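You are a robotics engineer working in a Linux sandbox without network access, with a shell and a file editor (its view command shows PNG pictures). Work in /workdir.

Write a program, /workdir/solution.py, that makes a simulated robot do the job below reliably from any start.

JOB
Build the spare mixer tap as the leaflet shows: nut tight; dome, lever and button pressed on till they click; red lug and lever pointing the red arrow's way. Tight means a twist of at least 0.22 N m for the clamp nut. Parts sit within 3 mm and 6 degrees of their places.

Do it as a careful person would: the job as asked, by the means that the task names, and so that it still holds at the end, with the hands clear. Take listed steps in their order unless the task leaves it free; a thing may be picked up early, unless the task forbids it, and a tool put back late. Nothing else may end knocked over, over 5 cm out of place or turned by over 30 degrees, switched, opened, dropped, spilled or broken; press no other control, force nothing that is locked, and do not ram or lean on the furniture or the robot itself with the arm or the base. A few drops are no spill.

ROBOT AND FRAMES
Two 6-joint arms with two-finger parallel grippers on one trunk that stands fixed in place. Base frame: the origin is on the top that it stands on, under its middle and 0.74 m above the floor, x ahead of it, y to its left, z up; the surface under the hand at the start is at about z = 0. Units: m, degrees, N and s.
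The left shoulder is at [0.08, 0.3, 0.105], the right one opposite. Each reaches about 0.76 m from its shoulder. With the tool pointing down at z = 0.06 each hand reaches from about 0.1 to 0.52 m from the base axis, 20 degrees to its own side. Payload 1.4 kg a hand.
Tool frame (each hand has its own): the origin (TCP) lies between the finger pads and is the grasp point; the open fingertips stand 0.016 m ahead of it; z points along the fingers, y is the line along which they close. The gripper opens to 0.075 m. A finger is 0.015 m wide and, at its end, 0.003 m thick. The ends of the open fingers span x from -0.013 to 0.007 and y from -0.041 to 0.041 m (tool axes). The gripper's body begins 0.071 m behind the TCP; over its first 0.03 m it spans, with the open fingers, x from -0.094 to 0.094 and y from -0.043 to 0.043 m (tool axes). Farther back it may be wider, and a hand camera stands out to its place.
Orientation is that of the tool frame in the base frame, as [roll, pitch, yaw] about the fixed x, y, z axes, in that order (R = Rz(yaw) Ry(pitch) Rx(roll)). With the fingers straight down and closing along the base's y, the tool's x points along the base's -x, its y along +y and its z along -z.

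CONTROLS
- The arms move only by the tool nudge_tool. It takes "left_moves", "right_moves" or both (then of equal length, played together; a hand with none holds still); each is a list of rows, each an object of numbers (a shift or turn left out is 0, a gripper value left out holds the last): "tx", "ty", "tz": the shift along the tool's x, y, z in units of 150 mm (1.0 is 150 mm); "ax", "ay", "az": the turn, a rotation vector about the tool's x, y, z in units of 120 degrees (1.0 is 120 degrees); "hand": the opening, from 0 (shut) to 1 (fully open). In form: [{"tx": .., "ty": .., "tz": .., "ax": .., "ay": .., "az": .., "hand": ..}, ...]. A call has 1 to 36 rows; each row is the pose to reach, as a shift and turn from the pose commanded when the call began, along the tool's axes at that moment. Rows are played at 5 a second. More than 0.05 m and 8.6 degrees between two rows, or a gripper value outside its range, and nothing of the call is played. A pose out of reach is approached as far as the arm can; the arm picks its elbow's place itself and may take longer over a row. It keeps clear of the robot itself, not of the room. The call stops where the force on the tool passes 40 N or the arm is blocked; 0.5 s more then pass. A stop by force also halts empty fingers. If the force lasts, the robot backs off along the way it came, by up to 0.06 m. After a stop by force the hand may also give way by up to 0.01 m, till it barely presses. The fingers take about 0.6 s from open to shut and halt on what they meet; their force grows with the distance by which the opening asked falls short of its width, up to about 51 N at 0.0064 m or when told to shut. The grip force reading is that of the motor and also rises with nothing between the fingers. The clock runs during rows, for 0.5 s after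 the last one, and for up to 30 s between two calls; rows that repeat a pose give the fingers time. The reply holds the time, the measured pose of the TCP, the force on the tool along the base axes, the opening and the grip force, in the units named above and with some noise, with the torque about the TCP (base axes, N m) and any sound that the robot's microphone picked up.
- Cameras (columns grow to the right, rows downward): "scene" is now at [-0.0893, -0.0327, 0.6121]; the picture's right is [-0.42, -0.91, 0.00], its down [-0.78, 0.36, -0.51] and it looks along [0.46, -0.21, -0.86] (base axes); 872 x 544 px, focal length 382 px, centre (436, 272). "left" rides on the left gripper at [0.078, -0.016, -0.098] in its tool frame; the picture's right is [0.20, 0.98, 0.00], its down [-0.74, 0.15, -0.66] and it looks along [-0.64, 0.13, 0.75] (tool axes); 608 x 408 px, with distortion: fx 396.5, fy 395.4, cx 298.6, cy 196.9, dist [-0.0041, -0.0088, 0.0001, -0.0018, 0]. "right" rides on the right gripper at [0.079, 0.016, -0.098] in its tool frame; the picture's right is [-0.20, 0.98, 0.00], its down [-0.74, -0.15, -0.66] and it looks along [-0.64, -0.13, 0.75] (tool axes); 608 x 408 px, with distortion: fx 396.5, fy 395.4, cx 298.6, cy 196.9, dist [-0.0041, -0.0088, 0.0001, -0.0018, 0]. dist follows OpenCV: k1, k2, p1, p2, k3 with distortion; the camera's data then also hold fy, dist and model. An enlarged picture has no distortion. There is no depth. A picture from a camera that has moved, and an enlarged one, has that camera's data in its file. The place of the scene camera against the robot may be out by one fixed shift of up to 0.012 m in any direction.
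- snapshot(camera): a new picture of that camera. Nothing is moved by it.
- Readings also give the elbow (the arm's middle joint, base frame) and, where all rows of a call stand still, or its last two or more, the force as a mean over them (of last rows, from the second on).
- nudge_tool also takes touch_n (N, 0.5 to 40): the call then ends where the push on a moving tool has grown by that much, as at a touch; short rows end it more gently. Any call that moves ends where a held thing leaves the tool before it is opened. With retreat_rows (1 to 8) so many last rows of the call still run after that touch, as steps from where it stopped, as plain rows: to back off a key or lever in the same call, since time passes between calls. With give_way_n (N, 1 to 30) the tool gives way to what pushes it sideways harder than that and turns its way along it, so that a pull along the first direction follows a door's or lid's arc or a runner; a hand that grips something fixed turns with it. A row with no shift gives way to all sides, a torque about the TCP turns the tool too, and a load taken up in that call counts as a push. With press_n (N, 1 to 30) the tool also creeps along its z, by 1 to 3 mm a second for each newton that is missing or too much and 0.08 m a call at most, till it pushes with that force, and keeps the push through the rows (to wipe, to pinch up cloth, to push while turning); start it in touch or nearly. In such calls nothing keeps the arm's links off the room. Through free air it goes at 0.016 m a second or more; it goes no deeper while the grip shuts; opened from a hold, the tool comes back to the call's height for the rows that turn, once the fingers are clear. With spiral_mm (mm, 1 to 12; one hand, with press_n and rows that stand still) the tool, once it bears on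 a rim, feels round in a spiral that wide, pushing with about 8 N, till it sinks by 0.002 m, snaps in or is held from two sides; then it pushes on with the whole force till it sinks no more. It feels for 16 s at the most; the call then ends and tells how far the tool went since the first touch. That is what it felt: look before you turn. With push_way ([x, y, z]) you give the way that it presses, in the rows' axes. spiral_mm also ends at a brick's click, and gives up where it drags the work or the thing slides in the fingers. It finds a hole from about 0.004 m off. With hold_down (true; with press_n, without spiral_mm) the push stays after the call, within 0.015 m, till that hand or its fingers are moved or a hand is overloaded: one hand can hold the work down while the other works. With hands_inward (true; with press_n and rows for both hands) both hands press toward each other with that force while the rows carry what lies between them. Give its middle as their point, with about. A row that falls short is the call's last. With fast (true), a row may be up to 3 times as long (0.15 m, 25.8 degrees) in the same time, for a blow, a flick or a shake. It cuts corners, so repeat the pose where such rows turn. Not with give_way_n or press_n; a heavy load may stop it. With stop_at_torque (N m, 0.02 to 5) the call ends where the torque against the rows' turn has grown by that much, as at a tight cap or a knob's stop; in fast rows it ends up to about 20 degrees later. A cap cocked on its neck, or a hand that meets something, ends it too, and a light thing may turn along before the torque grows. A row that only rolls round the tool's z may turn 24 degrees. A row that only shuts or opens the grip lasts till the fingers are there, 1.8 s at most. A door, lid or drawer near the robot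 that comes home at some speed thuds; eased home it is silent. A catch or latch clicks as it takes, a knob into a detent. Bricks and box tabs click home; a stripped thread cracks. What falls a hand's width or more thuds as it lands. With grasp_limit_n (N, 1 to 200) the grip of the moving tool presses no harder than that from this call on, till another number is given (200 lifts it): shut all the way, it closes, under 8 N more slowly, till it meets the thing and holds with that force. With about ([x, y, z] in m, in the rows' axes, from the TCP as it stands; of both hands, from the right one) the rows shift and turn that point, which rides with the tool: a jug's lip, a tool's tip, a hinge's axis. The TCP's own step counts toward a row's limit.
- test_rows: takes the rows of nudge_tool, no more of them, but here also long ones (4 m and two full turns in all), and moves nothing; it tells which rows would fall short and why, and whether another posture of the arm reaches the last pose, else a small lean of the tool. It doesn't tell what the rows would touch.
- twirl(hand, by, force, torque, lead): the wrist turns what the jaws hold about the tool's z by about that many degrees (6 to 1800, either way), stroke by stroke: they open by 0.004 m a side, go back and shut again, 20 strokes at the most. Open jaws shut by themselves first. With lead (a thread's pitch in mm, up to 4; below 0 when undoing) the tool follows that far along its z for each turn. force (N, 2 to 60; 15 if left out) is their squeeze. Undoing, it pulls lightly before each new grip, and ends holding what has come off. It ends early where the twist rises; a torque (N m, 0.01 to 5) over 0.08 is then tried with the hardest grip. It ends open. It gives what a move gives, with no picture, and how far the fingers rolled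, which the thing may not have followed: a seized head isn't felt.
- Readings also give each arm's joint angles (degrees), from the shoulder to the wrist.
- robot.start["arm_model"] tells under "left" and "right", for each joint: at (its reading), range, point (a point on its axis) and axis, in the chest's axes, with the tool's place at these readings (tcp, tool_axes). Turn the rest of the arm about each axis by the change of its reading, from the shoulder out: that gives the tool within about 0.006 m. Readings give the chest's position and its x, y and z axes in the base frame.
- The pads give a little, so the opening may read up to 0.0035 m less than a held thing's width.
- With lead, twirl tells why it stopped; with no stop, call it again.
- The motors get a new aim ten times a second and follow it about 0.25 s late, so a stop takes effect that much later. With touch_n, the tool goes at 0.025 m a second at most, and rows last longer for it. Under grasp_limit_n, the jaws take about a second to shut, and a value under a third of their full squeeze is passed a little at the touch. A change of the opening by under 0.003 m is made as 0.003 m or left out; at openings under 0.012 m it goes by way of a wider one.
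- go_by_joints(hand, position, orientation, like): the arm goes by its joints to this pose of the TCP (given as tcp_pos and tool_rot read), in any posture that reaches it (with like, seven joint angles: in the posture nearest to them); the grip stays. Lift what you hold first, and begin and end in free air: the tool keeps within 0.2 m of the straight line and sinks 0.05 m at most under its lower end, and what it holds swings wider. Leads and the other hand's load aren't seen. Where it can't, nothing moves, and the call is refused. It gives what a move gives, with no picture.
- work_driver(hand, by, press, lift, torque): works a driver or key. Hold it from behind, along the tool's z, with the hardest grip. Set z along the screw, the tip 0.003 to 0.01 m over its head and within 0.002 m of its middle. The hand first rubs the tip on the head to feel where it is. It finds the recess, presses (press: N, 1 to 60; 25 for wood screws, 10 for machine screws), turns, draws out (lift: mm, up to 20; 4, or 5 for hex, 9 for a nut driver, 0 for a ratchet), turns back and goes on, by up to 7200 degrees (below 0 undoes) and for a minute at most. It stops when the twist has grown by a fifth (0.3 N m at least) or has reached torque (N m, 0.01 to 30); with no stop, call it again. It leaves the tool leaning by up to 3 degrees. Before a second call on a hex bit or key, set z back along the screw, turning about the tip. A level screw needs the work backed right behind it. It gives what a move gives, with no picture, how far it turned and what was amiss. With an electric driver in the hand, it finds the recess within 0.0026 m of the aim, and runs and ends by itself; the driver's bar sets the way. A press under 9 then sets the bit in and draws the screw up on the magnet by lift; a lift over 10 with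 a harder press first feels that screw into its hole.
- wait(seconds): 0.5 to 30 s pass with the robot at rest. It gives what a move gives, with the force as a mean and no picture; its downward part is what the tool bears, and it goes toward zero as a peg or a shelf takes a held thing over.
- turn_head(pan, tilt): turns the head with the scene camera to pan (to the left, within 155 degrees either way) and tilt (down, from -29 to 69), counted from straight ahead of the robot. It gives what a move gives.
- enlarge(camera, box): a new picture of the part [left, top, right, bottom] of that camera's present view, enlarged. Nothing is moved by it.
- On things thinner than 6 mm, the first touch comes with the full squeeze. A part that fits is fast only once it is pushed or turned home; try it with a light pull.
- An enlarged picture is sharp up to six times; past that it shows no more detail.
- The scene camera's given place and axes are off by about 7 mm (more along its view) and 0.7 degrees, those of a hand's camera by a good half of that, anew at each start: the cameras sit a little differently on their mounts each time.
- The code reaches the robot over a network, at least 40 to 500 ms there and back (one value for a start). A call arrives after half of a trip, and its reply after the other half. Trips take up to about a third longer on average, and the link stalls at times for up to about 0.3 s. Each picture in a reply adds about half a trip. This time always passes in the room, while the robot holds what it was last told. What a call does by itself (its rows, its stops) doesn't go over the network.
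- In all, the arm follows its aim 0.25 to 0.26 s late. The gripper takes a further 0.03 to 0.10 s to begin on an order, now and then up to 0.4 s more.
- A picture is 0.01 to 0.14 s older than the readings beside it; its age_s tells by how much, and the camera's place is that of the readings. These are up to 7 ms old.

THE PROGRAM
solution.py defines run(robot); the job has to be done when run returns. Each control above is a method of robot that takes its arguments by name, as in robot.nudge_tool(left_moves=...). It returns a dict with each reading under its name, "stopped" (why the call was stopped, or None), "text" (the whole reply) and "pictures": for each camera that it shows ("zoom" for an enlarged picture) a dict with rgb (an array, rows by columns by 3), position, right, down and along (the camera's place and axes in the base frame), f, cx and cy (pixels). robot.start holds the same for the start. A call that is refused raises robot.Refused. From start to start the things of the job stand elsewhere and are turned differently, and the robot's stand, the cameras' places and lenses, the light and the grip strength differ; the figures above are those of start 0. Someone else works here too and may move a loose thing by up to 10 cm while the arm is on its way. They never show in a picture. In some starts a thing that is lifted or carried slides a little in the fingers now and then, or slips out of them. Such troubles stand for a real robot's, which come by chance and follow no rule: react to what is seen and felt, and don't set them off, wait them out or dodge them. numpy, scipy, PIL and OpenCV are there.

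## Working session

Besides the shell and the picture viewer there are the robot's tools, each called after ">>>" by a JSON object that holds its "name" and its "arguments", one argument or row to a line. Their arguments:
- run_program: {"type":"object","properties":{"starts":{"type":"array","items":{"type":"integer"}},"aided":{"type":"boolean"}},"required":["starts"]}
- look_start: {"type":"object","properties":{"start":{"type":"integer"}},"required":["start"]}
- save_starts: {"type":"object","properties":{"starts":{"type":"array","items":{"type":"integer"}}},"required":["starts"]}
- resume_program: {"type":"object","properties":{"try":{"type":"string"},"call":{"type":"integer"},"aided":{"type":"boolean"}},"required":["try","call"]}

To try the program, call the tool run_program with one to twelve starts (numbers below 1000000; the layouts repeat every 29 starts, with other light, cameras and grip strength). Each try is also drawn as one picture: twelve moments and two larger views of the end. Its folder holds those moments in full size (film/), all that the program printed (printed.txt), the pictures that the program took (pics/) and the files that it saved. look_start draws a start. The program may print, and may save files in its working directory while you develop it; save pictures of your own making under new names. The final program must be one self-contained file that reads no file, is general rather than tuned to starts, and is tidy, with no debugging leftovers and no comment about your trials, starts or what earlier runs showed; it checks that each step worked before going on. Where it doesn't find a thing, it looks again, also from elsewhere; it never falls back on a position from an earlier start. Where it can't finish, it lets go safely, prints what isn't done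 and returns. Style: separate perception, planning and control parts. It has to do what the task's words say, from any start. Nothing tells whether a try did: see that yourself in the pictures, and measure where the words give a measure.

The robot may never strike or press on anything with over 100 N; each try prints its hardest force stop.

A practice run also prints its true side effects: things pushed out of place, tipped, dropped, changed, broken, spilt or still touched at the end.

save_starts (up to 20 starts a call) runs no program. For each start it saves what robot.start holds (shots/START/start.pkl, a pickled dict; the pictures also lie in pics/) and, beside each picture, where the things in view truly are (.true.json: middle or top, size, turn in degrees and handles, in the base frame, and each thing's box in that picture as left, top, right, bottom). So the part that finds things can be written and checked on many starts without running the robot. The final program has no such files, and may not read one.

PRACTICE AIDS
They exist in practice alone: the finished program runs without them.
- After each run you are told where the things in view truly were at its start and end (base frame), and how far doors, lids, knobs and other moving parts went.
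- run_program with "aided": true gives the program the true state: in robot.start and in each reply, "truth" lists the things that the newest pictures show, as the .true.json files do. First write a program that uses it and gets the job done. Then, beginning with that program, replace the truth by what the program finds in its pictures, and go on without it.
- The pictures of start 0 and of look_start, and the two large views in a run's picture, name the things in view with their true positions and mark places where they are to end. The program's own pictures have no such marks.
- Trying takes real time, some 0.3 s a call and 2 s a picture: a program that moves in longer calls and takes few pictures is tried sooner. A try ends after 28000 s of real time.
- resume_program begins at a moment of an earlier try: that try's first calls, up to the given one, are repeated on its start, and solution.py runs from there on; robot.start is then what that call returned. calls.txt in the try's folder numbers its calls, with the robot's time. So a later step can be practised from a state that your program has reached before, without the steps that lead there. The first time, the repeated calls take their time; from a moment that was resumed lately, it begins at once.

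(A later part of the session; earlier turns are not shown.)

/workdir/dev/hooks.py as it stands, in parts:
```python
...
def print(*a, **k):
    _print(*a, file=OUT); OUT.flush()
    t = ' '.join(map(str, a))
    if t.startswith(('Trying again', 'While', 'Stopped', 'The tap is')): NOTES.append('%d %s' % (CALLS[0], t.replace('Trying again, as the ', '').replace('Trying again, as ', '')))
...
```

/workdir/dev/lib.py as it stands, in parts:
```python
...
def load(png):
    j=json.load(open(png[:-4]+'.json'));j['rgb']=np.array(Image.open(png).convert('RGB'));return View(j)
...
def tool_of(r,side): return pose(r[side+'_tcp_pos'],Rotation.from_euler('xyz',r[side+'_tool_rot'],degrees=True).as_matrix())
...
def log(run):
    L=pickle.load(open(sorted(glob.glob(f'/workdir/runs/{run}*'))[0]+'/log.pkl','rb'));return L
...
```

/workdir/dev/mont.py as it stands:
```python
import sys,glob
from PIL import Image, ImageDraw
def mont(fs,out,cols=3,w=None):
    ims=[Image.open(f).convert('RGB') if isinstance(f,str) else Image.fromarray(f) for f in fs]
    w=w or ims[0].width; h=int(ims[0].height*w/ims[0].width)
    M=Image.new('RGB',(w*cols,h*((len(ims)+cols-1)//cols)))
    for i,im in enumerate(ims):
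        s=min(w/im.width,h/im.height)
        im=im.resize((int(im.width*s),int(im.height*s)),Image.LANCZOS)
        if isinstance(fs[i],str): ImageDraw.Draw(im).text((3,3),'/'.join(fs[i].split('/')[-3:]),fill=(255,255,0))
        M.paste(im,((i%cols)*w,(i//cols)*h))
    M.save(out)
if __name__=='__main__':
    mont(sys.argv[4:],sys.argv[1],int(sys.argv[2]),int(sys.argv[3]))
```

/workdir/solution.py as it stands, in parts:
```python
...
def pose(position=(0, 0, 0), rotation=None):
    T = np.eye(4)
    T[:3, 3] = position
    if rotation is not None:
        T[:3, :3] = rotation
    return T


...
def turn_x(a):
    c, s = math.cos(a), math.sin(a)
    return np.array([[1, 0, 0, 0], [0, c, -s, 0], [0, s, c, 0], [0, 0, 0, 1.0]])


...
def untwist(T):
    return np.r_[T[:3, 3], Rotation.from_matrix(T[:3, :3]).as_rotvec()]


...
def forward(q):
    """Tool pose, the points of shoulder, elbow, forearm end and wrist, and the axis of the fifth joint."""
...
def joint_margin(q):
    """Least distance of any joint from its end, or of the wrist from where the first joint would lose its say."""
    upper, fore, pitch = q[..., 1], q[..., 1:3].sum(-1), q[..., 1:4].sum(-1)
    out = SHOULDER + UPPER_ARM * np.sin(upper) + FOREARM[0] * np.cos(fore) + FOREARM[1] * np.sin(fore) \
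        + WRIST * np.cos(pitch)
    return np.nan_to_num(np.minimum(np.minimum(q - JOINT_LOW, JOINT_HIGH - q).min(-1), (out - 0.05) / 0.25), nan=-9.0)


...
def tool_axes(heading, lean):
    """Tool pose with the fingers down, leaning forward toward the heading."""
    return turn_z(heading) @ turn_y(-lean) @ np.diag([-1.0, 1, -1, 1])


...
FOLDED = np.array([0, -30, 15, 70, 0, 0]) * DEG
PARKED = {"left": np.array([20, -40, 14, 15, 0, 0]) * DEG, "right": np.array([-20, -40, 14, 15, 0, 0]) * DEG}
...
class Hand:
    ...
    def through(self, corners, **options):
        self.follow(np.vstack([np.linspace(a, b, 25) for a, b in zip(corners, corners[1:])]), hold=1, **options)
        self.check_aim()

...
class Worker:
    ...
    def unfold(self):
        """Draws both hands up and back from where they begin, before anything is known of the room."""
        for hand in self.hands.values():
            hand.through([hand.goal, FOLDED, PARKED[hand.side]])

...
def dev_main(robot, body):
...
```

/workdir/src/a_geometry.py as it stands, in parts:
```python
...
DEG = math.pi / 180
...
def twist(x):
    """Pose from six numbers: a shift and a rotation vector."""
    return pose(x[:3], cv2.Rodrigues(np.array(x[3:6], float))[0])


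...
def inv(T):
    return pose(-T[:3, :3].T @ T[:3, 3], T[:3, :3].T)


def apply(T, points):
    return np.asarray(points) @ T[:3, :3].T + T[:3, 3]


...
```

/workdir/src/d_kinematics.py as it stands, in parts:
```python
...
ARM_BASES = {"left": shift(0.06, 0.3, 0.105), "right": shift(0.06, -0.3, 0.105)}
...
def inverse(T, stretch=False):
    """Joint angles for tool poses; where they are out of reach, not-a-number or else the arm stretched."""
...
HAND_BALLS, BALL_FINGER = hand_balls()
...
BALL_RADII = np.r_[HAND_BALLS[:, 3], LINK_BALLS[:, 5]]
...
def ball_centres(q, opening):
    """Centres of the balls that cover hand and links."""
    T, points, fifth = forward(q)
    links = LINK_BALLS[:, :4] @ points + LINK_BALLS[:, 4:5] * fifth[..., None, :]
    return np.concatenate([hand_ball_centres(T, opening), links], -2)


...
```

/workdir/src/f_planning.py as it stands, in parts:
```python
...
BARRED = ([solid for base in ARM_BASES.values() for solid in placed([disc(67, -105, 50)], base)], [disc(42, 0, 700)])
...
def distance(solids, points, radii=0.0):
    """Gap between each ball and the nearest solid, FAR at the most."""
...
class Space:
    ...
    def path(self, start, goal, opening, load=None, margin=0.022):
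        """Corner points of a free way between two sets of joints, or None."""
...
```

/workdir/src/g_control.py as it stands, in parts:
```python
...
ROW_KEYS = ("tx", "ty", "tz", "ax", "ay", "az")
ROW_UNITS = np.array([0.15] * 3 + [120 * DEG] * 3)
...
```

```bash
cd /workdir; cat src/i_survey.py src/j_job.py; cat dev/hooks.py
```

```text
# ======================================================================================
# PERCEPTION: keeping the room up to date
# ======================================================================================

AHEAD = (-10, 57)
LOOKS = (AHEAD, (-48, 55), (30, 55))


class Surveyor:
    """Finds the things on the mat and measures those on the tap, while the arms are parked."""

    def __init__(self, worker):
        self.worker, self.room, self.head = worker, worker.room, worker.head
        self.mat_points, self.forgotten = np.zeros((0, 2)), []
        self.cells = self.odds = self.before = None

    def face_board(self):
        if self.head.angles != AHEAD:
            self.head.turn(*AHEAD)

    def lacking(self):
        """The patterns of the things whose places are not known."""
        return [pattern for pattern in PATTERNS if sum(t.shape is pattern.shape for t in self.room.things) < pattern.count]

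    def lying(self):
        """The things that are neither fitted nor held."""
        return [thing for thing in self.room.things
                if not thing.fitted and all(thing is not hand.load for hand in self.worker.hands.values())]

    def forget(self, thing):
        self.room.things.remove(thing)
        self.forgotten.append(thing)

    def chart(self, view):
        """Sorts a view into paints, leaving out the robot and what lies beyond the mat."""
        chart, hands = Chart(view), self.worker.hands.values()
        if self.room.board is None or self.head.angles not in self.head.errors:
            self.mat_points = np.vstack([self.mat_points, chart.mat_points()])
            if len(self.mat_points) < 8:
                raise Missing("the mat does not show")
            self.room.set_mat(mat_borders(self.mat_points))
        chart.hide_robot([TRUNK_FOOT] + [solid for hand in hands for solid in self.room.arm_solids(hand.side, hand.q())])
        chart.hide_beyond(self.room.mat)
        for hand in hands:
            chart.hide(fingers_at(hand.opening()), hand.tool())
            if hand.load is not None:
                chart.hide(hand.load.shape.mesh, hand.part())
        return chart

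    def examine(self, eye, pattern, poses, itself=None):
        """Looks closely at a place where a thing may lie; gives its pose if it does."""
        shape, room = pattern.shape, self.room
        view = eye.picture(np.vstack([apply(T, shape.skin) + 0.015 * way for T in poses for way in CORNERS]))
        back = inv(view.T)
        blockers = view.fingers + [(thing.shape.mesh, back @ thing.T) for thing in room.things if thing is not itself]
        T, fit = identify(view, pattern, poses, blockers, room.supports(itself))
        shown = view.inside(view.project(apply(T, shape.skin))).mean()
        return T if fit.support > pattern.least and fit.count > 60 and (shown > 0.6 or shape in FIXTURES) else None

    def search(self, eye, chart, pattern):
        """Yields the poses of such things that a chart shows."""
        for (poses, _), _ in zip(chart.search(pattern), range(3 + pattern.count)):
            T = self.examine(eye, pattern, poses + self.on_deck(chart.view, pattern.shape, poses))
            if T is not None:
                yield T

    def on_deck(self, view, shape, poses):
        """The poses on top of the board that look much like these on the mat."""
        if shape in FIXTURES:
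            return []
        rays = [view.T[:3, 3] - apply(T, shape.middle) for T in poses]
        poses = [pose(ray * DECK * MM / ray[2]) @ T for ray, T in zip(rays, poses)]
        return [T for T in poses if distance(self.room.board.solids()[:1], apply(T, shape.middle)[None])[0] < shape.top]

    def find_board(self):
        """Finds the board for the first time; that sight of it levels the base frame."""
        for angles in LOOKS:
            for T in self.search(self.head, self.chart(self.head.turn(*angles)), BOARD_PATTERN):
                self.room.board = Thing(BOARD, T, fitted=True)
                self.room.things.append(self.room.board)
                return self.look(angles)
        raise Missing("the board was not found")

    def check_board(self):
        """Makes sure that the board stands where it stood, or finds where it has been pushed."""
        view, known = self.look(AHEAD), self.room.board.T
        T = self.examine(self.head, BOARD_PATTERN, [known], self.room.board)
        if T is None:
            rough, _ = locate(view, self.room.tap_mesh(), known, [0.1, 0.1, 0.002, 0.01, 0.01, 0.2], [], 0.12,
                              np.arange(-4, 5) * 0.08)
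            T = self.examine(self.head, BOARD_PATTERN, [rough], self.room.board)
        if T is None:
            raise Missing("the board is not where it was")
        T = min((T, T @ turn_z(math.pi)), key=lambda T: norm(offset(known, T)[3:]))
        if norm(offset(known, T) * (1, 1, 1, 0, 0, 0.1)) > 0.002:
            self.room.move_board(T)

    def look(self, angles):
        """The whole view at this pan and tilt, where the camera's error is measured on the board once."""
        view = self.head.turn(*angles)
        if angles not in self.head.errors:
            self.chart(view)
            close = self.head.picture(apply(self.room.board.T, BOARD.skin))
            seen, fit = sight_board(close, self.room.board, [], False)
            error = inv(close.told) @ (self.room.board.T @ inv(seen) if fit.support > 0.5 else close.T)
            self.head.errors[angles] = error
            view.T = self.head.camera()
        return view

    def in_view(self, chart, thing):
        points = apply(thing.T, thing.shape.skin)
        shown = chart.shows(points)
        for other in self.room.things:
            if other is not thing:
                shown &= ~other.shape.mesh.hides(apply(inv(other.T), chart.view.T[:3, 3]), apply(inv(other.T), points))
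        return shown.mean() > 0.7

    def recheck(self, chart, doubted):
        """Measures anew the things whose paints do not show where they should, and those of the doubted shape."""
        for thing in self.lying():
            pattern = PATTERN_OF[thing.shape]
            if not self.room.on_tap(thing.T) and self.in_view(chart, thing) \
                    and (thing.shape is doubted or chart.match(pattern, thing.T) < 0.58):
                T = self.examine(self.head, pattern, [thing.T], thing)
                if T is None:
                    self.forget(thing)
                else:
                    thing.T = T

    def add_found(self, eye, chart, patterns):
        for pattern in patterns:
            for T in self.search(eye, chart, pattern):
                self.room.things.append(Thing(pattern.shape, T))
                if pattern.shape not in (STAND, REST):
                    chart.hide(pattern.shape.mesh, T)
                if pattern not in self.lacking():
                    break

    def take_in(self, eye, view, doubted=None):
        """Forgets what is no longer where a view should show it, and adds what it shows of the lacking things."""
        chart = self.chart(view)
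        if eye is self.head:
            self.recheck(chart, doubted)
        for thing in self.room.things:
            if thing.shape not in (STAND, REST):
                chart.hide(thing.shape.mesh, thing.T)
        self.add_found(eye, chart, self.lacking())
        self.weigh_cells(chart, eye is self.head)

    def weigh_cells(self, chart, from_afar):
        """A lacking thing is not where the mat shows bare, and likelier where something unknown shows, unless close
        looks keep failing to tell what that is."""
        spots = self.cells + lattice((-0.009, 0, 0.009), (-0.009, 0, 0.009), 0)[:, None]
        shown, bare = (np.array([chart.shows(points, paint) for points in spots]) for paint in (None, "mat"))
        odd = (shown & ~bare).any(0) & (self.odds > 0)
        self.odds[odd] = np.where(from_afar | (self.odds[odd] == 1), 4, 0.4 * self.odds[odd])
        self.odds[bare.all(0)] = 0

    def survey(self, step=None):
        """Brings the room up to date with the scene camera; the parts for this step are found anew."""
        if self.room.board is None:
            self.find_board()
        else:
            self.check_board()
        for thing in self.lying():
            if thing.lost or (step and self.room.on_tap(thing.T) and not self.inspect(thing, step)):
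                self.forget(thing)
        self.cells = self.room.mat_cells()
        self.odds = np.ones(len(self.cells))
        for angles in LOOKS:
            self.take_in(self.head, self.look(angles), step.shape if step and angles == AHEAD else None)
            if not self.lacking():
                break
        self.face_board()
        for old in [thing for thing in self.forgotten if step and thing.shape is step.shape][-1:]:
            self.trace_back(Thing(old.shape, old.T), step)

    def remember(self):
        """Keeps a view of the room as it is, against which a fallen part will stand out."""
        self.before = self.look(AHEAD)

    def trace_back(self, thing, step):
        """Looks for a part that does not show on the mat: on the tap, where it last was, and on the other things."""
        pattern = PATTERN_OF[thing.shape]
        if pattern not in self.lacking():
            return
        T = thing.T if self.inspect(thing, step, 0.6) else self.examine(self.head, pattern, [thing.T])
        if T is not None:
            self.room.things.append(Thing(thing.shape, T))
        elif self.before is not None:
            chart = self.chart(self.look(AHEAD))
            chart.keep_changes(self.before)
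            self.add_found(self.head, chart, [pattern])

    def search_by_hand(self, wanted):
        """Looks with the hands' cameras where the scene camera cannot, first near the last known places, for as
        long as one of the wanted shapes is lacking."""
        for seed in range(20):
            weights = self.odds * (distance(self.room.solids(), self.cells) > 0.008)
            if not any(pattern.shape in wanted for pattern in self.lacking()) or not weights.any():
                break
            for old in [thing for thing in self.forgotten if thing.shape in wanted][-2:]:
                weights *= np.where(np.linalg.norm(self.cells[:, :2] - old.middle()[:2], axis=1) < 0.13, 5, 1)
            cells, weights = self.cells[weights > 0], weights[weights > 0]
            gain, q, hand = max(((*next_search_view(self.room.space(hand.side), cells, weights, seed), hand)
                                 for hand in self.worker.hands.values() if hand.load is None), key=lambda plan: plan[0])
            if gain > 0:
                self.worker.park(but=hand)
                self.worker.travel(hand, q, FULL_OPENING)
                view = hand.picture()
                self.odds[np.linalg.norm(view.project(self.cells) - view.centre + (0, 60), axis=1) < 120] *= 0.7
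                self.take_in(hand, view)
        self.worker.park()

    def inspect(self, thing, step, least=0.4):
        """Measures a part on the tap and puts its pose right; tells whether it is there at all."""
        board, shape = self.room.board.T, step.shape
        self.face_board()
        yaw = yaw_of(inv(board) @ thing.T)
        yaw = step.yaws[np.abs(wrap(step.yaws - yaw)).argmin()] if step.keyed else yaw
        rises = np.arange(-THREAD_RUN * (shape is NUT), min(step.entry - step.home, 0.03) + 0.002, 0.004)
        homes = [shift(z=step.home + rise) @ turn_z(yaw) for rise in rises]
        if shape is SPOUT:
            homes += [homes[0] @ turn_z(aside * DEG) for aside in (-12, -9, -6, -3, 3, 6, 9, 12)]
        view = self.head.picture(np.vstack([apply(board @ T, shape.skin) + 0.012 * way
                                            for T in homes for way in CORNERS]))
        swing = {SPOUT: 0.15, CARTRIDGE: 0.06, LEVER: 0.06, GASKET: 0.02, PLATE: 0.02}.get(shape, 1e-4)
        T, fit = locate_on_tap(view, board, self.room.tap_mesh([thing]), shape, homes, swing, [])
        if fit.support > least:
            thing.T = board @ T
        return fit.support > least


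# ======================================================================================
# THE JOB: the leaflet's steps in their order, each checked and tried again where it failed
# ======================================================================================

ATTEMPTS = 12


class Job:
    def __init__(self, robot):
        self.worker = Worker(robot)
        self.room, self.hands, self.surveyor = self.worker.room, self.worker.hands, Surveyor(self.worker)
        self.steps, self.done = leaflet_steps(), 0
        self.spout_step = next(step for step in self.steps if step.shape is SPOUT)

    def persist(self, action, *arguments):
        """Tries an action till it works, clearing up after each mishap."""
        for _ in range(3):
            try:
                return action(*arguments)
            except Trouble as trouble:
                self.recover(trouble)
        return action(*arguments)

    def holder(self):
        return next((hand for hand in self.hands.values() if hand.load is not None), None)

    def free_hands(self, keep=False):
        """Parks the hands, and sets down what they hold unless it is to be kept."""
        for _ in range(4):
            try:
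                for hand in self.hands.values():
                    if np.abs(hand.goal - PARKED[hand.side]).max() > 3 * DEG:
                        self.worker.withdraw(hand)
                if self.holder() and not keep:
                    self.worker.park(but=self.holder())
                    self.put_down(self.holder())
                return self.worker.park()
            except Trouble as trouble:
                print(f"While clearing up, {trouble}.")

    def recover(self, trouble, step=None, keep=False):
        """Frees the hands after a mishap and looks round again, at need also with the hands' cameras."""
        print(f"Trying again, as {trouble}.")
        self.free_hands(keep)
        try:
            self.surveyor.survey(step)
            if step and not self.room.all(step.shape):
                self.surveyor.search_by_hand([step.shape])
        except Trouble as more:
            print(f"While looking round, {more}.")
            self.free_hands(keep)

    def put_down(self, hand):
        step = next(step for step in self.steps if step.shape is hand.load.shape)
        self.worker.set_down(hand, plan_put_down(self.room, self.worker.space(hand), hand.load, step,
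                                                 inv(hand.held), hand.opening()))

    def prepare(self):
        self.worker.unfold()
        self.persist(self.surveyor.survey)
        for hand in self.hands.values():
            self.persist(self.worker.calibrate, hand)
            self.persist(self.worker.park)
        self.persist(self.surveyor.search_by_hand, [step.shape for step in self.steps])

    def fetch(self, step, fines):
        """Gets a part of this step into a hand, and by way of the mat if need be, so that it can go home."""
< truncated lines 303-344 >
...:
                for thing in self.surveyor.lying():
                    if attempt and thing.shape is step.shape and self.room.on_tap(thing.T) and self.seated(thing, step):
                        return thing
                if not self.holder():
                    self.make_way()
                hand = self.holder() or self.fetch(step, fines)
                thing, clicks = hand.load, self.worker.rig.clicks
                home = self.worker.slide_on(hand, step, self.worker.hover(hand, step, step.snug or attempt > 1))
                if step.crown:
                    self.worker.press(hand, home[:3, 3], clicks)
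                self.worker.let_go(hand)
                if self.seated(thing, step):
                    return thing
                raise Trouble(f"the {step.shape.name} does not sit right")
            except Trouble as trouble:
                self.recover(trouble, step, keep=attempt % 2 == 0 and not isinstance(trouble, Awkward))
        raise Trouble(f"the {step.shape.name} could not be fitted")

    def make_way(self):
        """Swivels the spout aside where it hinders the next step."""
        later = self.steps[self.done:]
        for spout in self.room.all(SPOUT, fitted=True):
            now = yaw_of(inv(self.room.board.T) @ spout.T)
            if later[0] is self.steps[self.steps.index(self.spout_step) + 1] or hindrance(self.room, spout, now, later[:1]) > 5:
                self.point_spout(best_spout_yaw(self.room, spout, later))

    def point_spout(self, yaw):
        """Swivels the spout till it shows pointing along that yaw from the arrow."""
        spout, aim, arrived = self.room.all(SPOUT, fitted=True)[0], yaw, False
        for attempt in range(7):
            self.worker.park()
            if not self.surveyor.inspect(spout, self.spout_step):
                raise Missing("the spout does not show on the tap")
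            self.room.seat(spout, self.spout_step.home)
            miss = wrap(yaw_of(inv(self.room.board.T) @ spout.T) - yaw)
            if abs(miss) < (12 if yaw or self.done < len(self.steps) else 1.2 + 0.5 * attempt) * DEG:
                return
            aim -= arrived * np.clip(miss, -4 * DEG, 4 * DEG)
            arrived = self.worker.swivel(spout, self.spout_step, aim)
        raise Trouble("the spout does not point the right way")

    def screw_down(self, nut, step, height):
        """Tightens the nut that was put on at that height."""
        self.worker.tighten(nut, step)
        self.worker.park()
        if self.surveyor.inspect(nut, step) and nut.T[2, 3] > max(height, step.home) - 0.002:
            raise Trouble("the nut has not gone down")
        self.room.seat(nut, step.home - THREAD_RUN)

    def click_home(self, thing, step):
        if not self.worker.press_on_top(thing, step):
            raise Trouble(f"the {step.shape.name} did not click")

    def build(self):
        for step in self.steps[self.done:]:
            clicks = self.worker.rig.clicks
            thing = self.mount(step)
            height = thing.T[2, 3]
            self.room.seat(thing, step.home)
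            if step.shape is NUT:
                self.persist(self.screw_down, thing, step, height)
            if step.crown and self.worker.rig.clicks == clicks:
                self.persist(self.click_home, thing, step)
            self.done += 1
        self.persist(self.point_spout, 0.0)

    def give_up(self, trouble):
        """Lets go safely and tells what is left to do."""
        self.free_hands()
        left = [step.shape.name for step in self.steps[self.done:]] or ["the spout's direction"]
        print(f"Stopped, as {trouble}. Not done: {', '.join(left)}.")


def run(robot):
    job = Job(robot)
    try:
        job.prepare()
        job.build()
        print("The tap is built.")
    except Trouble as trouble:
        job.give_up(trouble)


# ---------------- development hooks ----------------
import pickle, base64, zlib, traceback, time
np.set_printoptions(precision=2, suppress=True, linewidth=200)
LOG = []; CALLS = [0]; NOTES = []
OUT = open('out.txt', 'w'); _print = print
def print(*a, **k):
    _print(*a, file=OUT); OUT.flush()
    t = ' '.join(map(str, a))
    if t.startswith(('Trying again', 'While', 'Stopped', 'The tap is')): NOTES.append('%d %s' % (CALLS[0], t.replace('Trying again, as the ', '').replace('Trying again, as ', '')))
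SHAPES = {s.name: s for s in (BOARD, GASKET, PLATE, SPOUT, RING, CARTRIDGE, NUT, DOME, LEVER, BUTTON, STAND, LEAFLET, REST)}
U6 = np.r_[[1e3] * 3, [1 / DEG] * 3]
_call = Rig.call
def _logged(self, name, **a):
    r = _call(self, name, **a); CALLS[0] += 1
    e = {k: v for k, v in r.items() if k != 'pictures'}
    LOG.append(dict(n=CALLS[0], name=name, args=a, r=e))
    for c, p in r.get('pictures', {}).items():
        q = dict(p); q['rgb'] = cv2.imencode('.png', p['rgb'])[1]; LOG[-1]['pic'] = q
    x = [l for l in r['text'].split('\n') if l and not l.startswith(('left_', 'right_', 'chest', 'head', 'time', 'right joints', 'left joints', 'truth'))]
    if r['stopped'] or (x and name not in ('snapshot', 'enlarge')): print('  [%d %.1f] %s %s' % (CALLS[0], r['time_s'], r['stopped'], ' | '.join(x)[:300]))
    if self.readings['time_s'] > LIMIT: raise RuntimeError('dev time limit')
    return r
LIMIT = 1400
Rig.call = _logged
_pic = Hand.picture
def _picture(self, around=None):
    v = _pic(self, around); v.n = CALLS[0]
    LOG[-1].update(C=v.T, side=self.side, mount=self.arm.mount, q=self.q(), opening=self.opening(), world=world_of(WORKER[0]))
    return v
Hand.picture = _picture
WORKER = [None]
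def world_of(w):
    return dict(things=[(t.shape.name, t.T, t.fitted) for t in w.room.things],
                loads={s: (w.room.things.index(h.load), h.held) for s, h in w.hands.items() if h.load in w.room.things})
def draw_fit(tag, *fits):
    view = fits[0].scene(fits[0].x)[0][0]; im = view.rgb.copy()
    for f in fits:
        for t, hits in zip(getattr(f, 'traces', []), getattr(f, 'hits', [])):
            for p, h in zip(t.uv, hits):
                cv2.circle(im, (int(p[0] * 8), int(p[1] * 8)), 9, (0, 255, 255) if h else (255, 0, 255), -1, cv2.LINE_AA, 3)
    cv2.putText(im, '%d %s %s' % (CALLS[0], tag, ' '.join('%.2f' % f.support for f in fits)), (4, 18), 0, .6, (255, 255, 0), 2)
    cv2.imwrite('fit_%03d_%s.jpg' % (CALLS[0], tag), im[:, :, ::-1])
def wrap_fn(name, after):
    f = globals()[name]
    def g(*a, **k):
        r = f(*a, **k); after(r, *a, **k); return r
    globals()[name] = g
def wrap_method(cls, name, after=None, before=None):
    f = getattr(cls, name)
    def g(*a, **k):
        if before: before(*a, **k)
        r = f(*a, **k)
        if after: after(r, *a, **k)
        return r
    setattr(cls, name, g)
def now(): return '[%d %.0fs]' % (CALLS[0], WORKER[0].rig.readings['time_s'])
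wrap_fn('sight_board', lambda r, *a: (print(now(), 'board', '%.2f' % r[1].support, r[1].count, r[1].x * U6), draw_fit('board', r[1])))
wrap_fn('best_front', lambda r, v, p, *a: (print(now(), 'front', p.shape.name, '%.2f' % r[1].support, r[1].count, r[0][:3, 3] * 1e3, '%.0f %.0f' % (yaw_of(r[0]) / DEG, tilt_of(r[0]) / DEG), r[1].x * U6), draw_fit('front', r[1])))
wrap_fn('find_mount', lambda r, told, views: print(now(), 'mount', offset(told, r) * U6))
def save_state(w, tag):
    sv = JOB[0].surveyor
    st = dict(calls=CALLS[0], world=world_of(w), lost=[t.lost for t in w.room.things], room={k: v for k, v in w.room.__dict__.items() if k not in ('things', 'board', 'arms')},
              walls=w.room.walls, mat=w.room.mat, head={k: v for k, v in w.head.__dict__.items() if k != 'rig'}, done=JOB[0].done,
              surveyor=dict(mat_points=sv.mat_points, cells=sv.cells,odds=sv.odds),
              lenses={k: dict(v.__dict__, rgb=None, _slopes=None) for k, v in w.rig.lenses.items()},
              hands={s: ({k: v for k, v in h.__dict__.items() if k not in ('rig', 'arm', 'load')}, h.arm.__dict__) for s, h in w.hands.items()})
    pickle.dump(st, open('state_%03d_%s.pkl' % (CALLS[0], tag.replace(' ', '_')), 'wb'))
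def load_state(w, blob):
    st = pickle.loads(zlib.decompress(base64.b64decode(blob))); CALLS[0] = st['calls']
    w.room.things = [Thing(SHAPES[n], T, f) for n, T, f in st['world']['things']]
    for t, l in zip(w.room.things, st['lost']): t.lost = l
    w.room.__dict__.update(st['room']); w.room.board = w.room.all(BOARD, True)[0]
    JOB[0].surveyor.__dict__.update(st['surveyor']); JOB[0].done = st['done']
    for k, d in st['lenses'].items():
        w.rig.lenses[k] = object.__new__(View); w.rig.lenses[k].__dict__.update(d)
    w.head.__dict__.update(st['head'])
    for s, (h, a) in st['hands'].items():
        w.hands[s].__dict__.update(h); w.hands[s].arm.__dict__.update(a)
    for s, (i, h) in st['world']['loads'].items(): w.hands[s].load, w.hands[s].held = w.room.things[i], h
TRUE_SHAPES = {'mixer tap body': BOARD, 'deck gasket': GASKET, 'deck plate': PLATE, 'swivel spout': SPOUT, 'bearing ring': RING, 'tap cartridge': CARTRIDGE, 'clamp nut': NUT, 'dome cover': DOME, 'steel lever': LEVER, 'lever button': BUTTON, 'spout stand': STAND, 'leaflet': LEAFLET, 'plate rest': REST}
def truths(r):
    t = r.get('truth', []); return t['things'] if isinstance(t, dict) else t
def thing_of(t):
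    sh = TRUE_SHAPES[t['name']]; yaw = t['yaw'] * DEG
    R = turn_z(yaw if sh in (STAND, REST) else yaw + 90 * DEG if sh is LEAFLET else yaw - 90 * DEG)
    mid = sh.middle
    if sh is SPOUT:
        mid = np.array([.0855, 0, .063]); R = R @ (turn_y(t['tilt'] * DEG) if t['tilt'] < 60 else turn_x(90 * DEG))
    T = pose(t['centre']) @ R @ pose(-mid)
    if sh is not SPOUT and t['tilt'] < 3: T[2, 3] = t['foot_top_z'][0]
    return Thing(sh, T)
def show_truth(w, name=None):
    r = w.rig.call('snapshot', camera='scene')
    for t in truths(r):
        if t['name'] in TRUE_SHAPES and (name is None or TRUE_SHAPES[t['name']].name == name): print('   truth', t['name'], t['centre'], t['yaw'], t['tilt'], t['foot_top_z'], {k: v for k, v in t.items() if k not in ('name', 'centre', 'yaw', 'tilt', 'foot_top_z', 'box', 'size')})
def state(h, tag=''):
    print('  ', now(), tag, 'miss', offset(h.arm.tool(h.goal), h.tool()) * U6, 'F', h.reading('force'), 'M', h.reading('moment'), 'op %.1f' % (h.opening() * 1e3), h.reading('gripper_force'))
JOB=[None]
def dev_main(robot, body):
    if STATE:
        dummy = dict(rgb=np.zeros((4, 4, 3), np.uint8), f=1, cx=1, cy=1, right=(1, 0, 0), down=(0, 1, 0), along=(0, 0, 1), position=(0, 0, 0))
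        robot.start['pictures'] = {k: dummy for k in ('left', 'right', 'scene')}
    job = JOB[0] = Job(robot); w = WORKER[0] = job.worker
    if STATE:
        load_state(w, STATE)
    try: body(job)
    except Exception: traceback.print_exc(file=OUT); NOTES.append('EXC ' + traceback.format_exc()[-120:])
    pickle.dump(LOG, open('log.pkl', 'wb'))
    OUT.close()
    _print('done', job.done, ' | '.join(NOTES)[:500])

_watch = Head.picture
def _watched(self, around=None):
    v = _watch(self, around); v.n = CALLS[0]; w = WORKER[0]
    LOG[-1].update(C=v.T, side='scene', world=world_of(w), tools={s: (h.tool(), h.opening()) for s, h in w.hands.items()}, qs={s: h.q() for s, h in w.hands.items()})
    return v
Head.picture = _watched
wrap_fn('locate_held',lambda r,*a:(print(now(),'held %.2f'%r[1].support,r[1].count,r[1].x*U6),draw_fit('held',r[1])))
wrap_fn('locate_fit',lambda r,v,b,*a:print(now(),'tap',len(v),offset(b@shift(z=.13),r[0]@shift(z=.13))*U6,r[1] is not None))
wrap_fn('locate_tap',lambda r,v,*a:print(now(),'  tapfit %.2f'%r[1].support,r[1].count,r[1].x*U6))
def _tri(r,a,b,shape,held):
    r=r[0],r[2]
    print(now(),'TRI',shape.name,np.round(r[1].supports,2),r[1].count,r[1].x[:6]*U6,'depth %.2f'%(r[1].x[6]*1e3))
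    if not hasattr(r[1],'traces'): return
    ims=[]
    for k,(view,_,_) in enumerate(r[1].scene(r[1].x)):
        im=view.rgb.copy()
        for p,h in zip(r[1].traces[k].uv,r[1].hits[k]):cv2.circle(im,(int(p[0]*8),int(p[1]*8)),9,(0,255,255) if h else (255,0,255),-1,cv2.LINE_AA,3)
        ims.append(cv2.resize(im,(608,408)))
    cv2.imwrite('fit_%03d_tri.jpg'%CALLS[0],np.hstack(ims)[:,:,::-1])
wrap_fn('triangulate',_tri)
wrap_fn('witness_view',lambda r,*a:print(now(),'witness',None if r is None else r/DEG))
def _surveyed(r,s,*a):
    print('== survey',now(),'lack',[p.shape.name for p in s.lacking()],(s.odds>0).sum(),(s.odds>1).sum())
wrap_method(Surveyor,'survey',_surveyed)
wrap_method(Surveyor,'search_by_hand',_surveyed)
wrap_method(Surveyor,'forget',lambda r,s,t:print('   forget',t.shape.name,t.T[:3,3]*1e3))
wrap_method(Hand,'settle',lambda r,h,*a,**k:state(h,'settled'))
wrap_method(Hand,'fingers',lambda r,h,*a,**k:state(h,'fingers'))
def wrap_static(name,after):
    f=getattr(Worker,name)
    def g(*a,**k):
        r=f(*a,**k);after(r,*a,**k);return r
    setattr(Worker,name,staticmethod(g))
wrap_static('lower',lambda r,h,T,*a,**k:state(h,'lower to %.1f lag %.1f'%(T[2,3]*1e3,r*1e3)))
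wrap_static('bear_down',lambda r,h,T,*a,**k:state(h,'bear %s at %.1f lag %.1f'%(np.array(a),T[2,3]*1e3,r*1e3)))
wrap_static('feel_round',lambda r,h,T,*a,**k:(state(h,'feel %s off %s'%(r,offset(T,h.part())*U6)),NOTES.append('%d feel %s %s'%(CALLS[0],h.load.shape.name[:4],r))))
wrap_method(Hand,'through',lambda r,h,*a,**k:state(h,'travel'))
wrap_static('draw_tight',lambda r,h,*a,**k:state(h,'draw_tight %s'%r))
_follow=Hand.follow
def _followed(self,path,push=0.0,*a,**k):
    _follow(self,path,push,*a,**k)
    if np.linalg.norm((push+np.zeros(6))[:3])>5 or 'stop_at_torque' in k: state(self,'push %.0f'%np.linalg.norm(push[:3]))
Hand.follow=_followed

wrap_fn('locate_on_tap',lambda r,v,b,tap,sh,*a:(print(now(),'ontap',sh.name,'%.2f'%r[1].support,r[1].count,untwist(r[0])*U6),draw_fit('ontap',r[1])))
wrap_fn('plan_carry',lambda r,room,th,*a:print('==',now(),th.shape.name,th.T[:3,3]*1e3,r.side,'%.1f'%r.cost,r.grasp,None if r.spot is None else r.spot[:3,3]*1e3))
wrap_fn('best_spout_yaw',lambda r,*a:print('== spout yaw',r/DEG))
def _tr(w,name):
    if 'truth' in w.rig.readings:
        for t in truths(w.rig.readings):
            if t['name'] in TRUE_SHAPES and TRUE_SHAPES[t['name']].name==name: print('   truth', t['name'], t['centre'], t['yaw'], t['tilt'], t['foot_top_z'])
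wrap_method(Surveyor,'inspect',lambda r,s,th,step,*a:_tr(s.worker,th.shape.name))
wrap_method(Job,'mount',before=lambda j,step:save_state(j.worker,step.shape.name))
wrap_method(Worker,'tighten',before=lambda w,*a:save_state(w,'tighten'))
wrap_method(Worker,'swivel',before=lambda w,sp,st,yaw:print('== swivel',now(),yaw_of(inv(w.room.board.T)@sp.T)/DEG,'to',yaw/DEG))
wrap_method(Worker,'press_on_top',before=lambda w,*a:print('== press on top',now()))
def whole(job):
    try:
        if not STATE: job.prepare()
        job.build(); print('The tap is built.')
    except Trouble as trouble: job.give_up(trouble)

def _seated(home,w,h,step,home0):
    print('   BIAS',step.shape.name,'felt',offset(home0,h.part())*U6)
wrap_method(Worker,'slide_on',_seated)
```

```bash
cd /workdir; sed -n 66,116p src/j_job.py; cd dev; cat > oor2.py <<'EOF'
from lib import *
import re
out=[]
for d in sorted(glob.glob('/workdir/runs/0[12]*_start*')):
    f=d+'/out.txt'
    if not os.path.exists(f) or not os.path.exists(d+'/log.pkl'): continue
    t=open(f).read()
    if 'out of reach' not in t and 'blocked' not in t: continue
    L=pickle.load(open(d+'/log.pkl','rb'))
    aims={}
    for e in L:
        r=e['r']
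        if e['name']=='nudge_tool':
            side='left' if 'left_moves' in e['args'] else 'right'
            if side not in aims: aims[side]=None
            if aims[side] is not None:
                P=np.array([aims[side]@twist(np.array([x[k] for k in ROW_KEYS])*ROW_UNITS) for x in e['args'][side+'_moves']])
                bad=r['stopped'] or 'out of reach' in r['text']
                if bad and ('reach' in r['text'] or 'blocked' in r['text']):
                    msg=[l for l in r['text'].split('\n') if 'reach' in l or 'blocked' in l]
                    out.append(dict(run=os.path.basename(d),n=e['n'],side=side,P=P,aim=aims[side],end=tool_of(r,side),msg=msg,op=r[side+'_opening']))
                aims[side]=P[-1]
                if bad:
                    for s in ('left','right'): aims[s]=tool_of(r,s)
            else: aims[side]=tool_of(r,side)
    del L
pickle.dump(out,open('/tmp/oor.pkl','wb'))
for o in out: print(o['run'],o['n'],o['side'],len(o['P']),' '.join(o['msg'])[:170])
EOF
python oor2.py | cut -c1-230 | tail -50
```

```text
        self.persist(self.surveyor.search_by_hand, [step.shape for step in self.steps])

    def fetch(self, step, fines):
        """Gets a part of this step into a hand, and by way of the mat if need be, so that it can go home."""
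        for _ in range(5):
            under_spout = apply(self.room.board.T, (0.13, 0, 0))
            plans = [(plan_carry(self.room, thing, step, fines), thing) for thing in self.room.all(step.shape)]
            if not plans:
                raise Missing(f"the {step.shape.name} was not found")
            carry, thing = min(plans, key=lambda plan: plan[0].cost - 99 * self.room.on_tap(plan[1].T)
                               - 5 * (norm(plan[1].T[:3, 3] - under_spout) < 0.13))
            if not np.isfinite(carry.cost):
                thing.lost = True
                raise Trouble(f"the {step.shape.name} cannot be taken where it lies")
            hand, grips = self.hands[carry.side], step.grasps.T
            alike = np.einsum("nij,ij->n", grips[:, :3, :3], grips[carry.grasp, :3, :3]) > 2.85
            self.worker.park(but=hand)
            try:
                if not self.worker.take(hand, thing, step, carry.grasp):
                    continue
            except Trouble as trouble:
                fines[carry.side] += alike * (1.0 if isinstance(trouble, Missing) else 4.0)
                raise
            if carry.spot is None:
                return hand
            self.worker.set_down(hand, carry.spot)
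            self.worker.park()
            self.surveyor.survey(step)
        raise Trouble(f"no grasp brings the {step.shape.name} home")

    def seated(self, thing, step):
        """Whether the part shows on the tap at its height, level and turned the right way."""
        self.worker.park()
        if not self.surveyor.inspect(thing, step):
            return False
        T = inv(self.room.board.T) @ thing.T
        turned = np.abs(wrap(step.yaws - yaw_of(T))).min() if step.keyed else 0.0
        slack = 0.0045 if step.crown or step.shape is NUT else 0.0025
        return T[2, 3] < step.home + slack and tilt_of(T) < 5 * DEG and turned < 5 * DEG

    def mount(self, step):
        """Brings one part home on the tap; returns it."""
        fines = {side: np.zeros(len(step.grasps.T)) for side in self.hands}
        self.surveyor.remember()
        for attempt in range(ATTEMPTS):
            try:
                for thing in self.surveyor.lying():
                    if attempt and thing.shape is step.shape and self.room.on_tap(thing.T) and self.seated(thing, step):
                        return thing
                if not self.holder():
                    self.make_way()
017_start10 108 left 3 left hand out of reach, approached as far as the arm can: row 2 (row 2: joint 4 at its end (1 is at the shoulder); short by 0.004 m and 0.0 degrees)
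017_start2 403 left 5 left hand out of reach, approached as far as the arm can: row 1 (row 1: the arm would meet the robot's body; short by 0.004 m and 0.0 degrees)
017_start2 416 left 5 left hand out of reach, approached as far as the arm can: row 3 (row 3: the arm would meet the robot's body; short by 0.008 m and 0.0 degrees)
017_start2 431 left 5 left hand out of reach, approached as far as the arm can: row 1 (row 1: the arm would meet the robot's body; short by 0.004 m and 0.0 degrees)
017_start2 444 left 5 left hand out of reach, approached as far as the arm can: row 3 (row 3: the arm would meet the robot's body; short by 0.01 m and 0.0 degrees)
017_start6 230 right 5 right hand out of reach, approached as far as the arm can: row 1 (row 1: the arm would meet the robot's body; short by 0.007 m and 0.0 degrees)
017_start6 240 right 23 right hand out of reach, approached as far as the arm can: row 22 (row 22: the arm would meet the robot's body; short by 0.007 m and 2.0 degrees)
017_start6 250 right 19 right hand out of reach, approached as far as the arm can: row 17 (row 17: the arm would meet the robot's body; short by 0.006 m and 2.0 degrees)
017_start6 260 right 19 right hand out of reach, approached as far as the arm can: row 17 (row 17: the arm would meet the robot's body; short by 0.01 m and 3.0 degrees)
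017_start6 270 right 24 right hand out of reach, approached as far as the arm can: row 22 (row 22: the arm would meet the robot's body; short by 0.009 m and 3.0 degrees)
017_start6 280 right 21 right hand out of reach, approached as far as the arm can: row 19 (row 19: the arm would meet the robot's body; short by 0.014 m and 4.0 degrees)
017_start8 235 left 2 left hand out of reach, approached as far as the arm can: row 1 (row 1: the arm would meet the other arm; short by 0.003 m and 0.0 degrees)
017_start8 251 right 5 right hand out of reach, approached as far as the arm can: row 1 (row 1: the arm would meet the robot's body; short by 0.007 m and 0.0 degrees)
017_start8 264 right 5 right hand out of reach, approached as far as the arm can: row 1 (row 1: the arm would meet the robot's body; short by 0.007 m and 0.0 degrees)
017_start8 274 right 18 right hand out of reach, approached as far as the arm can: row 16 (row 16: the arm would meet the robot's body; short by 0.011 m and 2.0 degrees)
017_start8 284 right 22 right hand out of reach, approached as far as the arm can: row 20 (row 20: the arm would meet the robot's body; short by 0.011 m and 3.0 degrees)
017_start8 297 right 5 right hand out of reach, approached as far as the arm can: row 3 (row 3: the arm would meet the robot's body; short by 0.009 m and 0.0 degrees)
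017_start8 309 right 14 right hand out of reach, approached as far as the arm can: row 12 (row 12: the arm would meet the robot's body; short by 0.01 m and 5.0 degrees)
020_start55 114 left 16 left hand out of reach, approached as far as the arm can: row 13 (row 13: the arm would meet the robot's body; short by 0.009 m and 1.0 degrees)
022_start43 353 right 5 right hand out of reach, approached as far as the arm can: row 3 (row 3: the arm would meet the robot's body; short by 0.003 m and 0.0 degrees)
022_start43 367 right 2 right hand out of reach, approached as far as the arm can: row 1 (row 1: the arm would meet the robot's body; short by 0.004 m and 0.0 degrees)
022_start46 443 left 5 left hand out of reach, approached as far as the arm can: row 4 (row 4: the arm would meet the robot's body; short by 0.004 m and 0.0 degrees)
022_start46 458 left 2 left hand out of reach, approached as far as the arm can: row 1 (row 1: the arm would meet the robot's body; short by 0.004 m and 0.0 degrees)
022_start46 470 right 5 right hand out of reach, approached as far as the arm can: row 4 (row 4: the arm would meet the robot's body; short by 0.006 m and 0.0 degrees)
022_start47 487 left 5 left hand out of reach, approached as far as the arm can: row 3 (row 3: the arm would meet the robot's body; short by 0.011 m and 0.0 degrees)
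022_start47 498 left 14 left hand out of reach, approached as far as the arm can: row 13 (row 13: the arm would meet the robot's body; short by 0.006 m and 2.0 degrees)
022_start47 509 left 5 left hand out of reach, approached as far as the arm can: row 3 (row 3: the arm would meet the robot's body; short by 0.01 m and 0.0 degrees)
022_start47 522 left 5 left hand out of reach, approached as far as the arm can: row 3 (row 3: the arm would meet the robot's body; short by 0.009 m and 0.0 degrees)
022_start49 208 right 20 stopped in row 19 (right hand): the arm was blocked (arm near the robot's body); the commanded pose is now the measured one
022_start49 217 right 5 right hand out of reach, approached as far as the arm can: row 2 (row 2: the arm would meet the robot's body; short by 0.015 m and 0.0 degrees)
022_start49 224 right 18 right hand out of reach, approached as far as the arm can: row 17 (row 17: the arm would meet the robot's body; short by 0.004 m and 1.0 degrees)
022_start49 233 right 21 right hand out of reach, approached as far as the arm can: row 19 (row 19: the arm would meet the robot's body; short by 0.006 m and 2.0 degrees)
022_start49 240 right 19 right hand out of reach, approached as far as the arm can: row 17 (row 17: the arm would meet the robot's body; short by 0.01 m and 2.0 degrees)
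022_start54 116 right 13 right hand out of reach, approached as far as the arm can: row 11 (row 11: the arm would meet the robot's body; short by 0.011 m and 5.0 degrees)
022_start54 128 right 5 right hand out of reach, approached as far as the arm can: row 4 (row 4: the arm would meet the robot's body; short by 0.007 m and 0.0 degrees)
022_start54 233 right 13 right hand out of reach, approached as far as the arm can: row 11 (row 11: the arm would meet the robot's body; short by 0.013 m and 3.0 degrees)
022_start54 245 right 13 right hand out of reach, approached as far as the arm can: row 11 (row 11: the arm would meet the robot's body; short by 0.015 m and 4.0 degrees)
022_start54 257 right 14 right hand out of reach, approached as far as the arm can: row 12 (row 12: the arm would meet the robot's body; short by 0.011 m and 2.0 degrees)
022_start54 267 right 14 right hand out of reach, approached as far as the arm can: row 12 (row 12: the arm would meet the robot's body; short by 0.017 m and 5.0 degrees)
022_start54 277 right 14 right hand out of reach, approached as far as the arm can: row 12 (row 12: the arm would meet the robot's body; short by 0.016 m and 4.0 degrees)
022_start54 287 right 14 right hand out of reach, approached as far as the arm can: row 12 (row 12: the arm would meet the robot's body; short by 0.018 m and 4.0 degrees)
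022_start54 297 right 14 right hand out of reach, approached as far as the arm can: row 11 (row 11: the arm would meet the robot's body; short by 0.003 m and 1.0 degrees)
022_start54 307 right 14 right hand out of reach, approached as far as the arm can: row 12 (row 12: the arm would meet the robot's body; short by 0.016 m and 4.0 degrees)
022_start54 317 right 14 right hand out of reach, approached as far as the arm can: row 12 (row 12: the arm would meet the robot's body; short by 0.017 m and 4.0 degrees)
022_start54 327 right 14 right hand out of reach, approached as far as the arm can: row 12 (row 12: the arm would meet the robot's body; short by 0.016 m and 4.0 degrees)
022_start54 337 right 14 right hand out of reach, approached as far as the arm can: row 12 (row 12: the arm would meet the robot's body; short by 0.017 m and 5.0 degrees)
022_start54 347 right 14 right hand out of reach, approached as far as the arm can: row 12 (row 12: the arm would meet the robot's body; short by 0.017 m and 4.0 degrees)
022_start56 381 right 5 stopped in row 5 (right hand): the arm was blocked; the commanded pose is now the measured one
022_start56 406 right 5 stopped in row 5 (right hand): the arm was blocked; the commanded pose is now the measured one
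```

```bash
cd /workdir/dev; cat > oor3.py <<'EOF'
from lib import *
import re
O=pickle.load(open('/tmp/oor.pkl','rb'))
seen=set()
for o in O:
    m=' '.join(o['msg'])
    if "robot's body" not in m or not o['run'].startswith(('02','017')): continue
    k=(o['run'],o['side'])
    if sum(x==k for x,_ in seen)>=2: continue
    seen.add((k,o['n']))
    side=o['side'];B=ARM_BASES[side]
    q=inverse(inv(B)@o['end'],True)
    c=apply(B,ball_centres(q,o['op']))
    nh=len(HAND_BALLS)
    g=np.hypot(c[:,0],c[:,1])-BALL_RADII;k=g.argmin()
    g2=distance(BARRED[0],c,BALL_RADII);j=g2[:nh].argmin()
    print(o['run'],o['n'],side,(q/DEG).round(),'tcp',(o['end'][:3,3]*1e3).round(),'trunk',k,round(g[k]*1e3),(c[k]*1e3).round(),'| sh',j,round(g2[j]*1e3),(c[j]*1e3).round())
EOF
python oor3.py; grep -l test_rows /workdir/dev/*.py /workdir/runs/*/calls.txt 2>/dev/null | head
```

```text
017_start2 403 left [-83.  34. -17.  62. -25.  78.] tcp [  85. -157.   65.] trunk 72 42 [ 97.   7. 314.] | sh 21 26 [  42. -200.  157.]
017_start2 416 left [-84.  26.   3.  35. -22.  45.] tcp [  71. -156.   45.] trunk 72 41 [ 86.  44. 308.] | sh 21 17 [  62. -208.  142.]
017_start6 230 right [ -36.  -30.   50.   78.   21. -109.] tcp [ 165. -352.   60.] trunk 70 177 [ -29. -235.  335.] | sh 19 -3 [ 126. -334.  127.]
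017_start6 240 right [-14. -31.  50.  76. -12. 103.] tcp [ 179. -324.   61.] trunk 70 216 [ -52. -271.  332.] | sh 42 0 [ 122. -345.  134.]
017_start8 251 right [  15.  -31.   50.   77.   18. -106.] tcp [ 172. -258.   61.] trunk 21 237 [ 105. -221.  143.] | sh 19 -2 [ 130. -273.  128.]
017_start8 264 right [ 35. -32.  51.  76. -15. 105.] tcp [ 160. -232.   61.] trunk 66 146 [ 109. -130.  145.] | sh 42 -2 [ 134. -286.  135.]
020_start55 114 left [-122.   -4.  -64.   67.   13.  -67.] tcp [-91.  58. 604.] trunk 13 69 [-32.  68. 577.] | sh 0 50 [-86.  40. 566.]
022_start43 353 right [ 63. -25.  55.  59.  17. -72.] tcp [ 117. -169.   29.] trunk 43 125 [ 97. -91. 105.] | sh 18 29 [ 103. -203.   89.]
022_start43 367 right [ 58. -23.  56.  57.  -7.  82.] tcp [ 120. -162.   20.] trunk 65 89 [  36. -107.  119.] | sh 40 36 [ 101. -194.   79.]
022_start46 443 left [-80.  28.   8.  12.  -7.   7.] tcp [ 128. -200.   33.] trunk 72 57 [103.  43. 289.] | sh 43 8 [ 103. -229.  134.]
022_start46 458 left [-77.  37.  -8.  32. -24.  36.] tcp [ 129. -205.   30.] trunk 71 66 [113.  67. 301.] | sh 43 6 [  87. -224.  128.]
022_start46 470 right [ 65. -31.  58.  65. -27.  99.] tcp [ 147. -203.   30.] trunk 65 107 [  46. -122.   89.] | sh 47 14 [ 114. -224.  109.]
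022_start47 487 left [-110.  -25.   54.   67.   28. -105.] tcp [ 50. 157.  36.] trunk 76 68 [-10. 109. 198.] | sh 52 28 [ 56. 193. 125.]
022_start47 498 left [-132.  -30.   54.   74.   37. -110.] tcp [ 30. 167.  58.] trunk 56 128 [ 37. 135. 174.] | sh 49 13 [ 22. 216. 131.]
022_start49 208 right [ -73.  -24.   46.   72.   16. -101.] tcp [ 110. -445.   64.] trunk 70 157 [  34. -215.  345.] | sh 19 30 [  99. -400.  129.]
022_start49 217 right [-51. -25.  50.  72. -22.  99.] tcp [ 127. -418.   51.] trunk 70 169 [   3. -229.  344.] | sh 41 18 [ 102. -385.  119.]
022_start54 116 right [ 74. -24.  48.  67.  -3. -44.] tcp [ 132. -190.   65.] trunk 76 107 [120. -89. 228.] | sh 65 18 [ 155. -270.  179.]
022_start54 128 right [ 66.  14.  38.  70.  -4. -15.] tcp [ 130. -202.   25.] trunk 58 130 [114. -84.  47.] | sh 65 19 [ 125. -215.  166.]
/workdir/runs/007_start8/calls.txt
```

```bash
cd /workdir; grep -n test_rows runs/007_start8/calls.txt | head -3 | cut -c1-400; ls runs/007_start8; cut -c1-600 runs/007_start8/printed.txt | head -20; cat build.py
```

```text
98:98 135.5 s test_rows
99:99 135.6 s test_rows
100:100 135.7 s test_rows
calls.txt
film
film.png
log.pkl
pics
printed.txt
solution.py
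{'stopped': None, 'text': 'right hand would fall short: row 26, 27, 28, 29, 30, 31, 32 (row 26: joint 4 at its end (1 is at the shoulder); short by 0.011 m and 0.0 degrees; no clear posture reaches the last pose from here; it does with the tool turned by [-2.0, -28.0, 11.0] degrees about the base axes)', 'right hand would fall short': 'row 26, 27, 28, 29, 30, 31, 32 (row 26: joint 4 at its end (1 is at the shoulder); short by 0.011 m and 0.0 degrees; no clear posture reaches the last pose from here; it does with the tool turned by [-2.0, -28.0, 11.0] degrees about the base axes)', 'pictures': 
#!/usr/bin/env python
"""build.py [exp file] [state.pkl]  -> solution.py"""
import sys,glob,base64,zlib
s=''.join(open(f).read() for f in sorted(glob.glob('/workdir/src/[a-y]_*.py')))
if len(sys.argv)>1:
    st=repr(base64.b64encode(zlib.compress(open(sys.argv[2],'rb').read()))) if len(sys.argv)>2 else 'None'
    s+=open('/workdir/dev/hooks.py').read()+open('/workdir/dev/common.py').read()+'STATE='+st+'\n'+open(sys.argv[1]).read()
compile(s,'solution.py','exec');open('/workdir/solution.py','w').write(s);print(len(s.split('\n')),'lines')
```

```bash
cd /workdir; cat > dev/exp10.py <<'EOF'
def probe(job):
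    w=job.worker; w.unfold(); rng=np.random.default_rng(1); out=[]
    for side,count in (('right',1100),('left',300)):
        h=w.hands[side]; B=ARM_BASES[side]; sg=1 if side=='left' else -1
        start=np.array([0,0,10,60,0,0])*DEG
        h.through([h.goal,FOLDED,start])
        n=0
        while n<count:
            kind=rng.random()
            if kind<.6:
                a=rng.uniform(-2.4,2.4); r=rng.uniform(.05,.2); p=B[:3,3]*(1,1,0)+(r*math.cos(a),r*math.sin(a),rng.uniform(.015,.2))
            elif kind<.8: p=np.array([rng.uniform(0,.2),rng.uniform(-.25,.25),rng.uniform(.015,.3)])
            else: p=np.array([rng.uniform(-.05,.25),-sg*rng.uniform(.05,.3),rng.uniform(.015,.2)])
            T=pose(p)@tool_axes(rng.uniform(0,6.283),rng.uniform(-40,55)*DEG)@turn_x(rng.normal(0,.1))
            q=inverse(inv(B)@T)
            if not joint_margin(q)>1*DEG: continue
            c=apply(B,ball_centres(q,.075))
            if (c[:,2]-BALL_RADII).min()<-.005: continue
            g=min(distance(BARRED[0],c[:len(HAND_BALLS)],HAND_BALLS[:,3]).min(),distance(BARRED[1],c,BALL_RADII).min())
            if not -.03<g<.035: continue
            s=np.r_[np.linspace(0,.7,9)[1:],np.linspace(.7,1,27)[1:]]
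            Q=start+s[:,None]*(q-start); P=B@forward(Q)[0]
            rows=[dict(zip(ROW_KEYS,map(float,untwist(inv(h.aim)@X)/ROW_UNITS))) for X in P]
            try: r=w.rig.robot.test_rows(**{side+'_moves':rows})
            except w.rig.robot.Refused as e: print('refused',e); n+=1; continue
            out.append((side,Q,r['text'])); n+=1
        h.through([start,FOLDED,PARKED[side]])
    pickle.dump(out,open('probes.pkl','wb'))
def run(robot): dev_main(robot,probe)
EOF
cp solution.py /tmp/solution_exp8_ctx11.py; python build.py dev/exp10.py
```

```text
3069 lines
```

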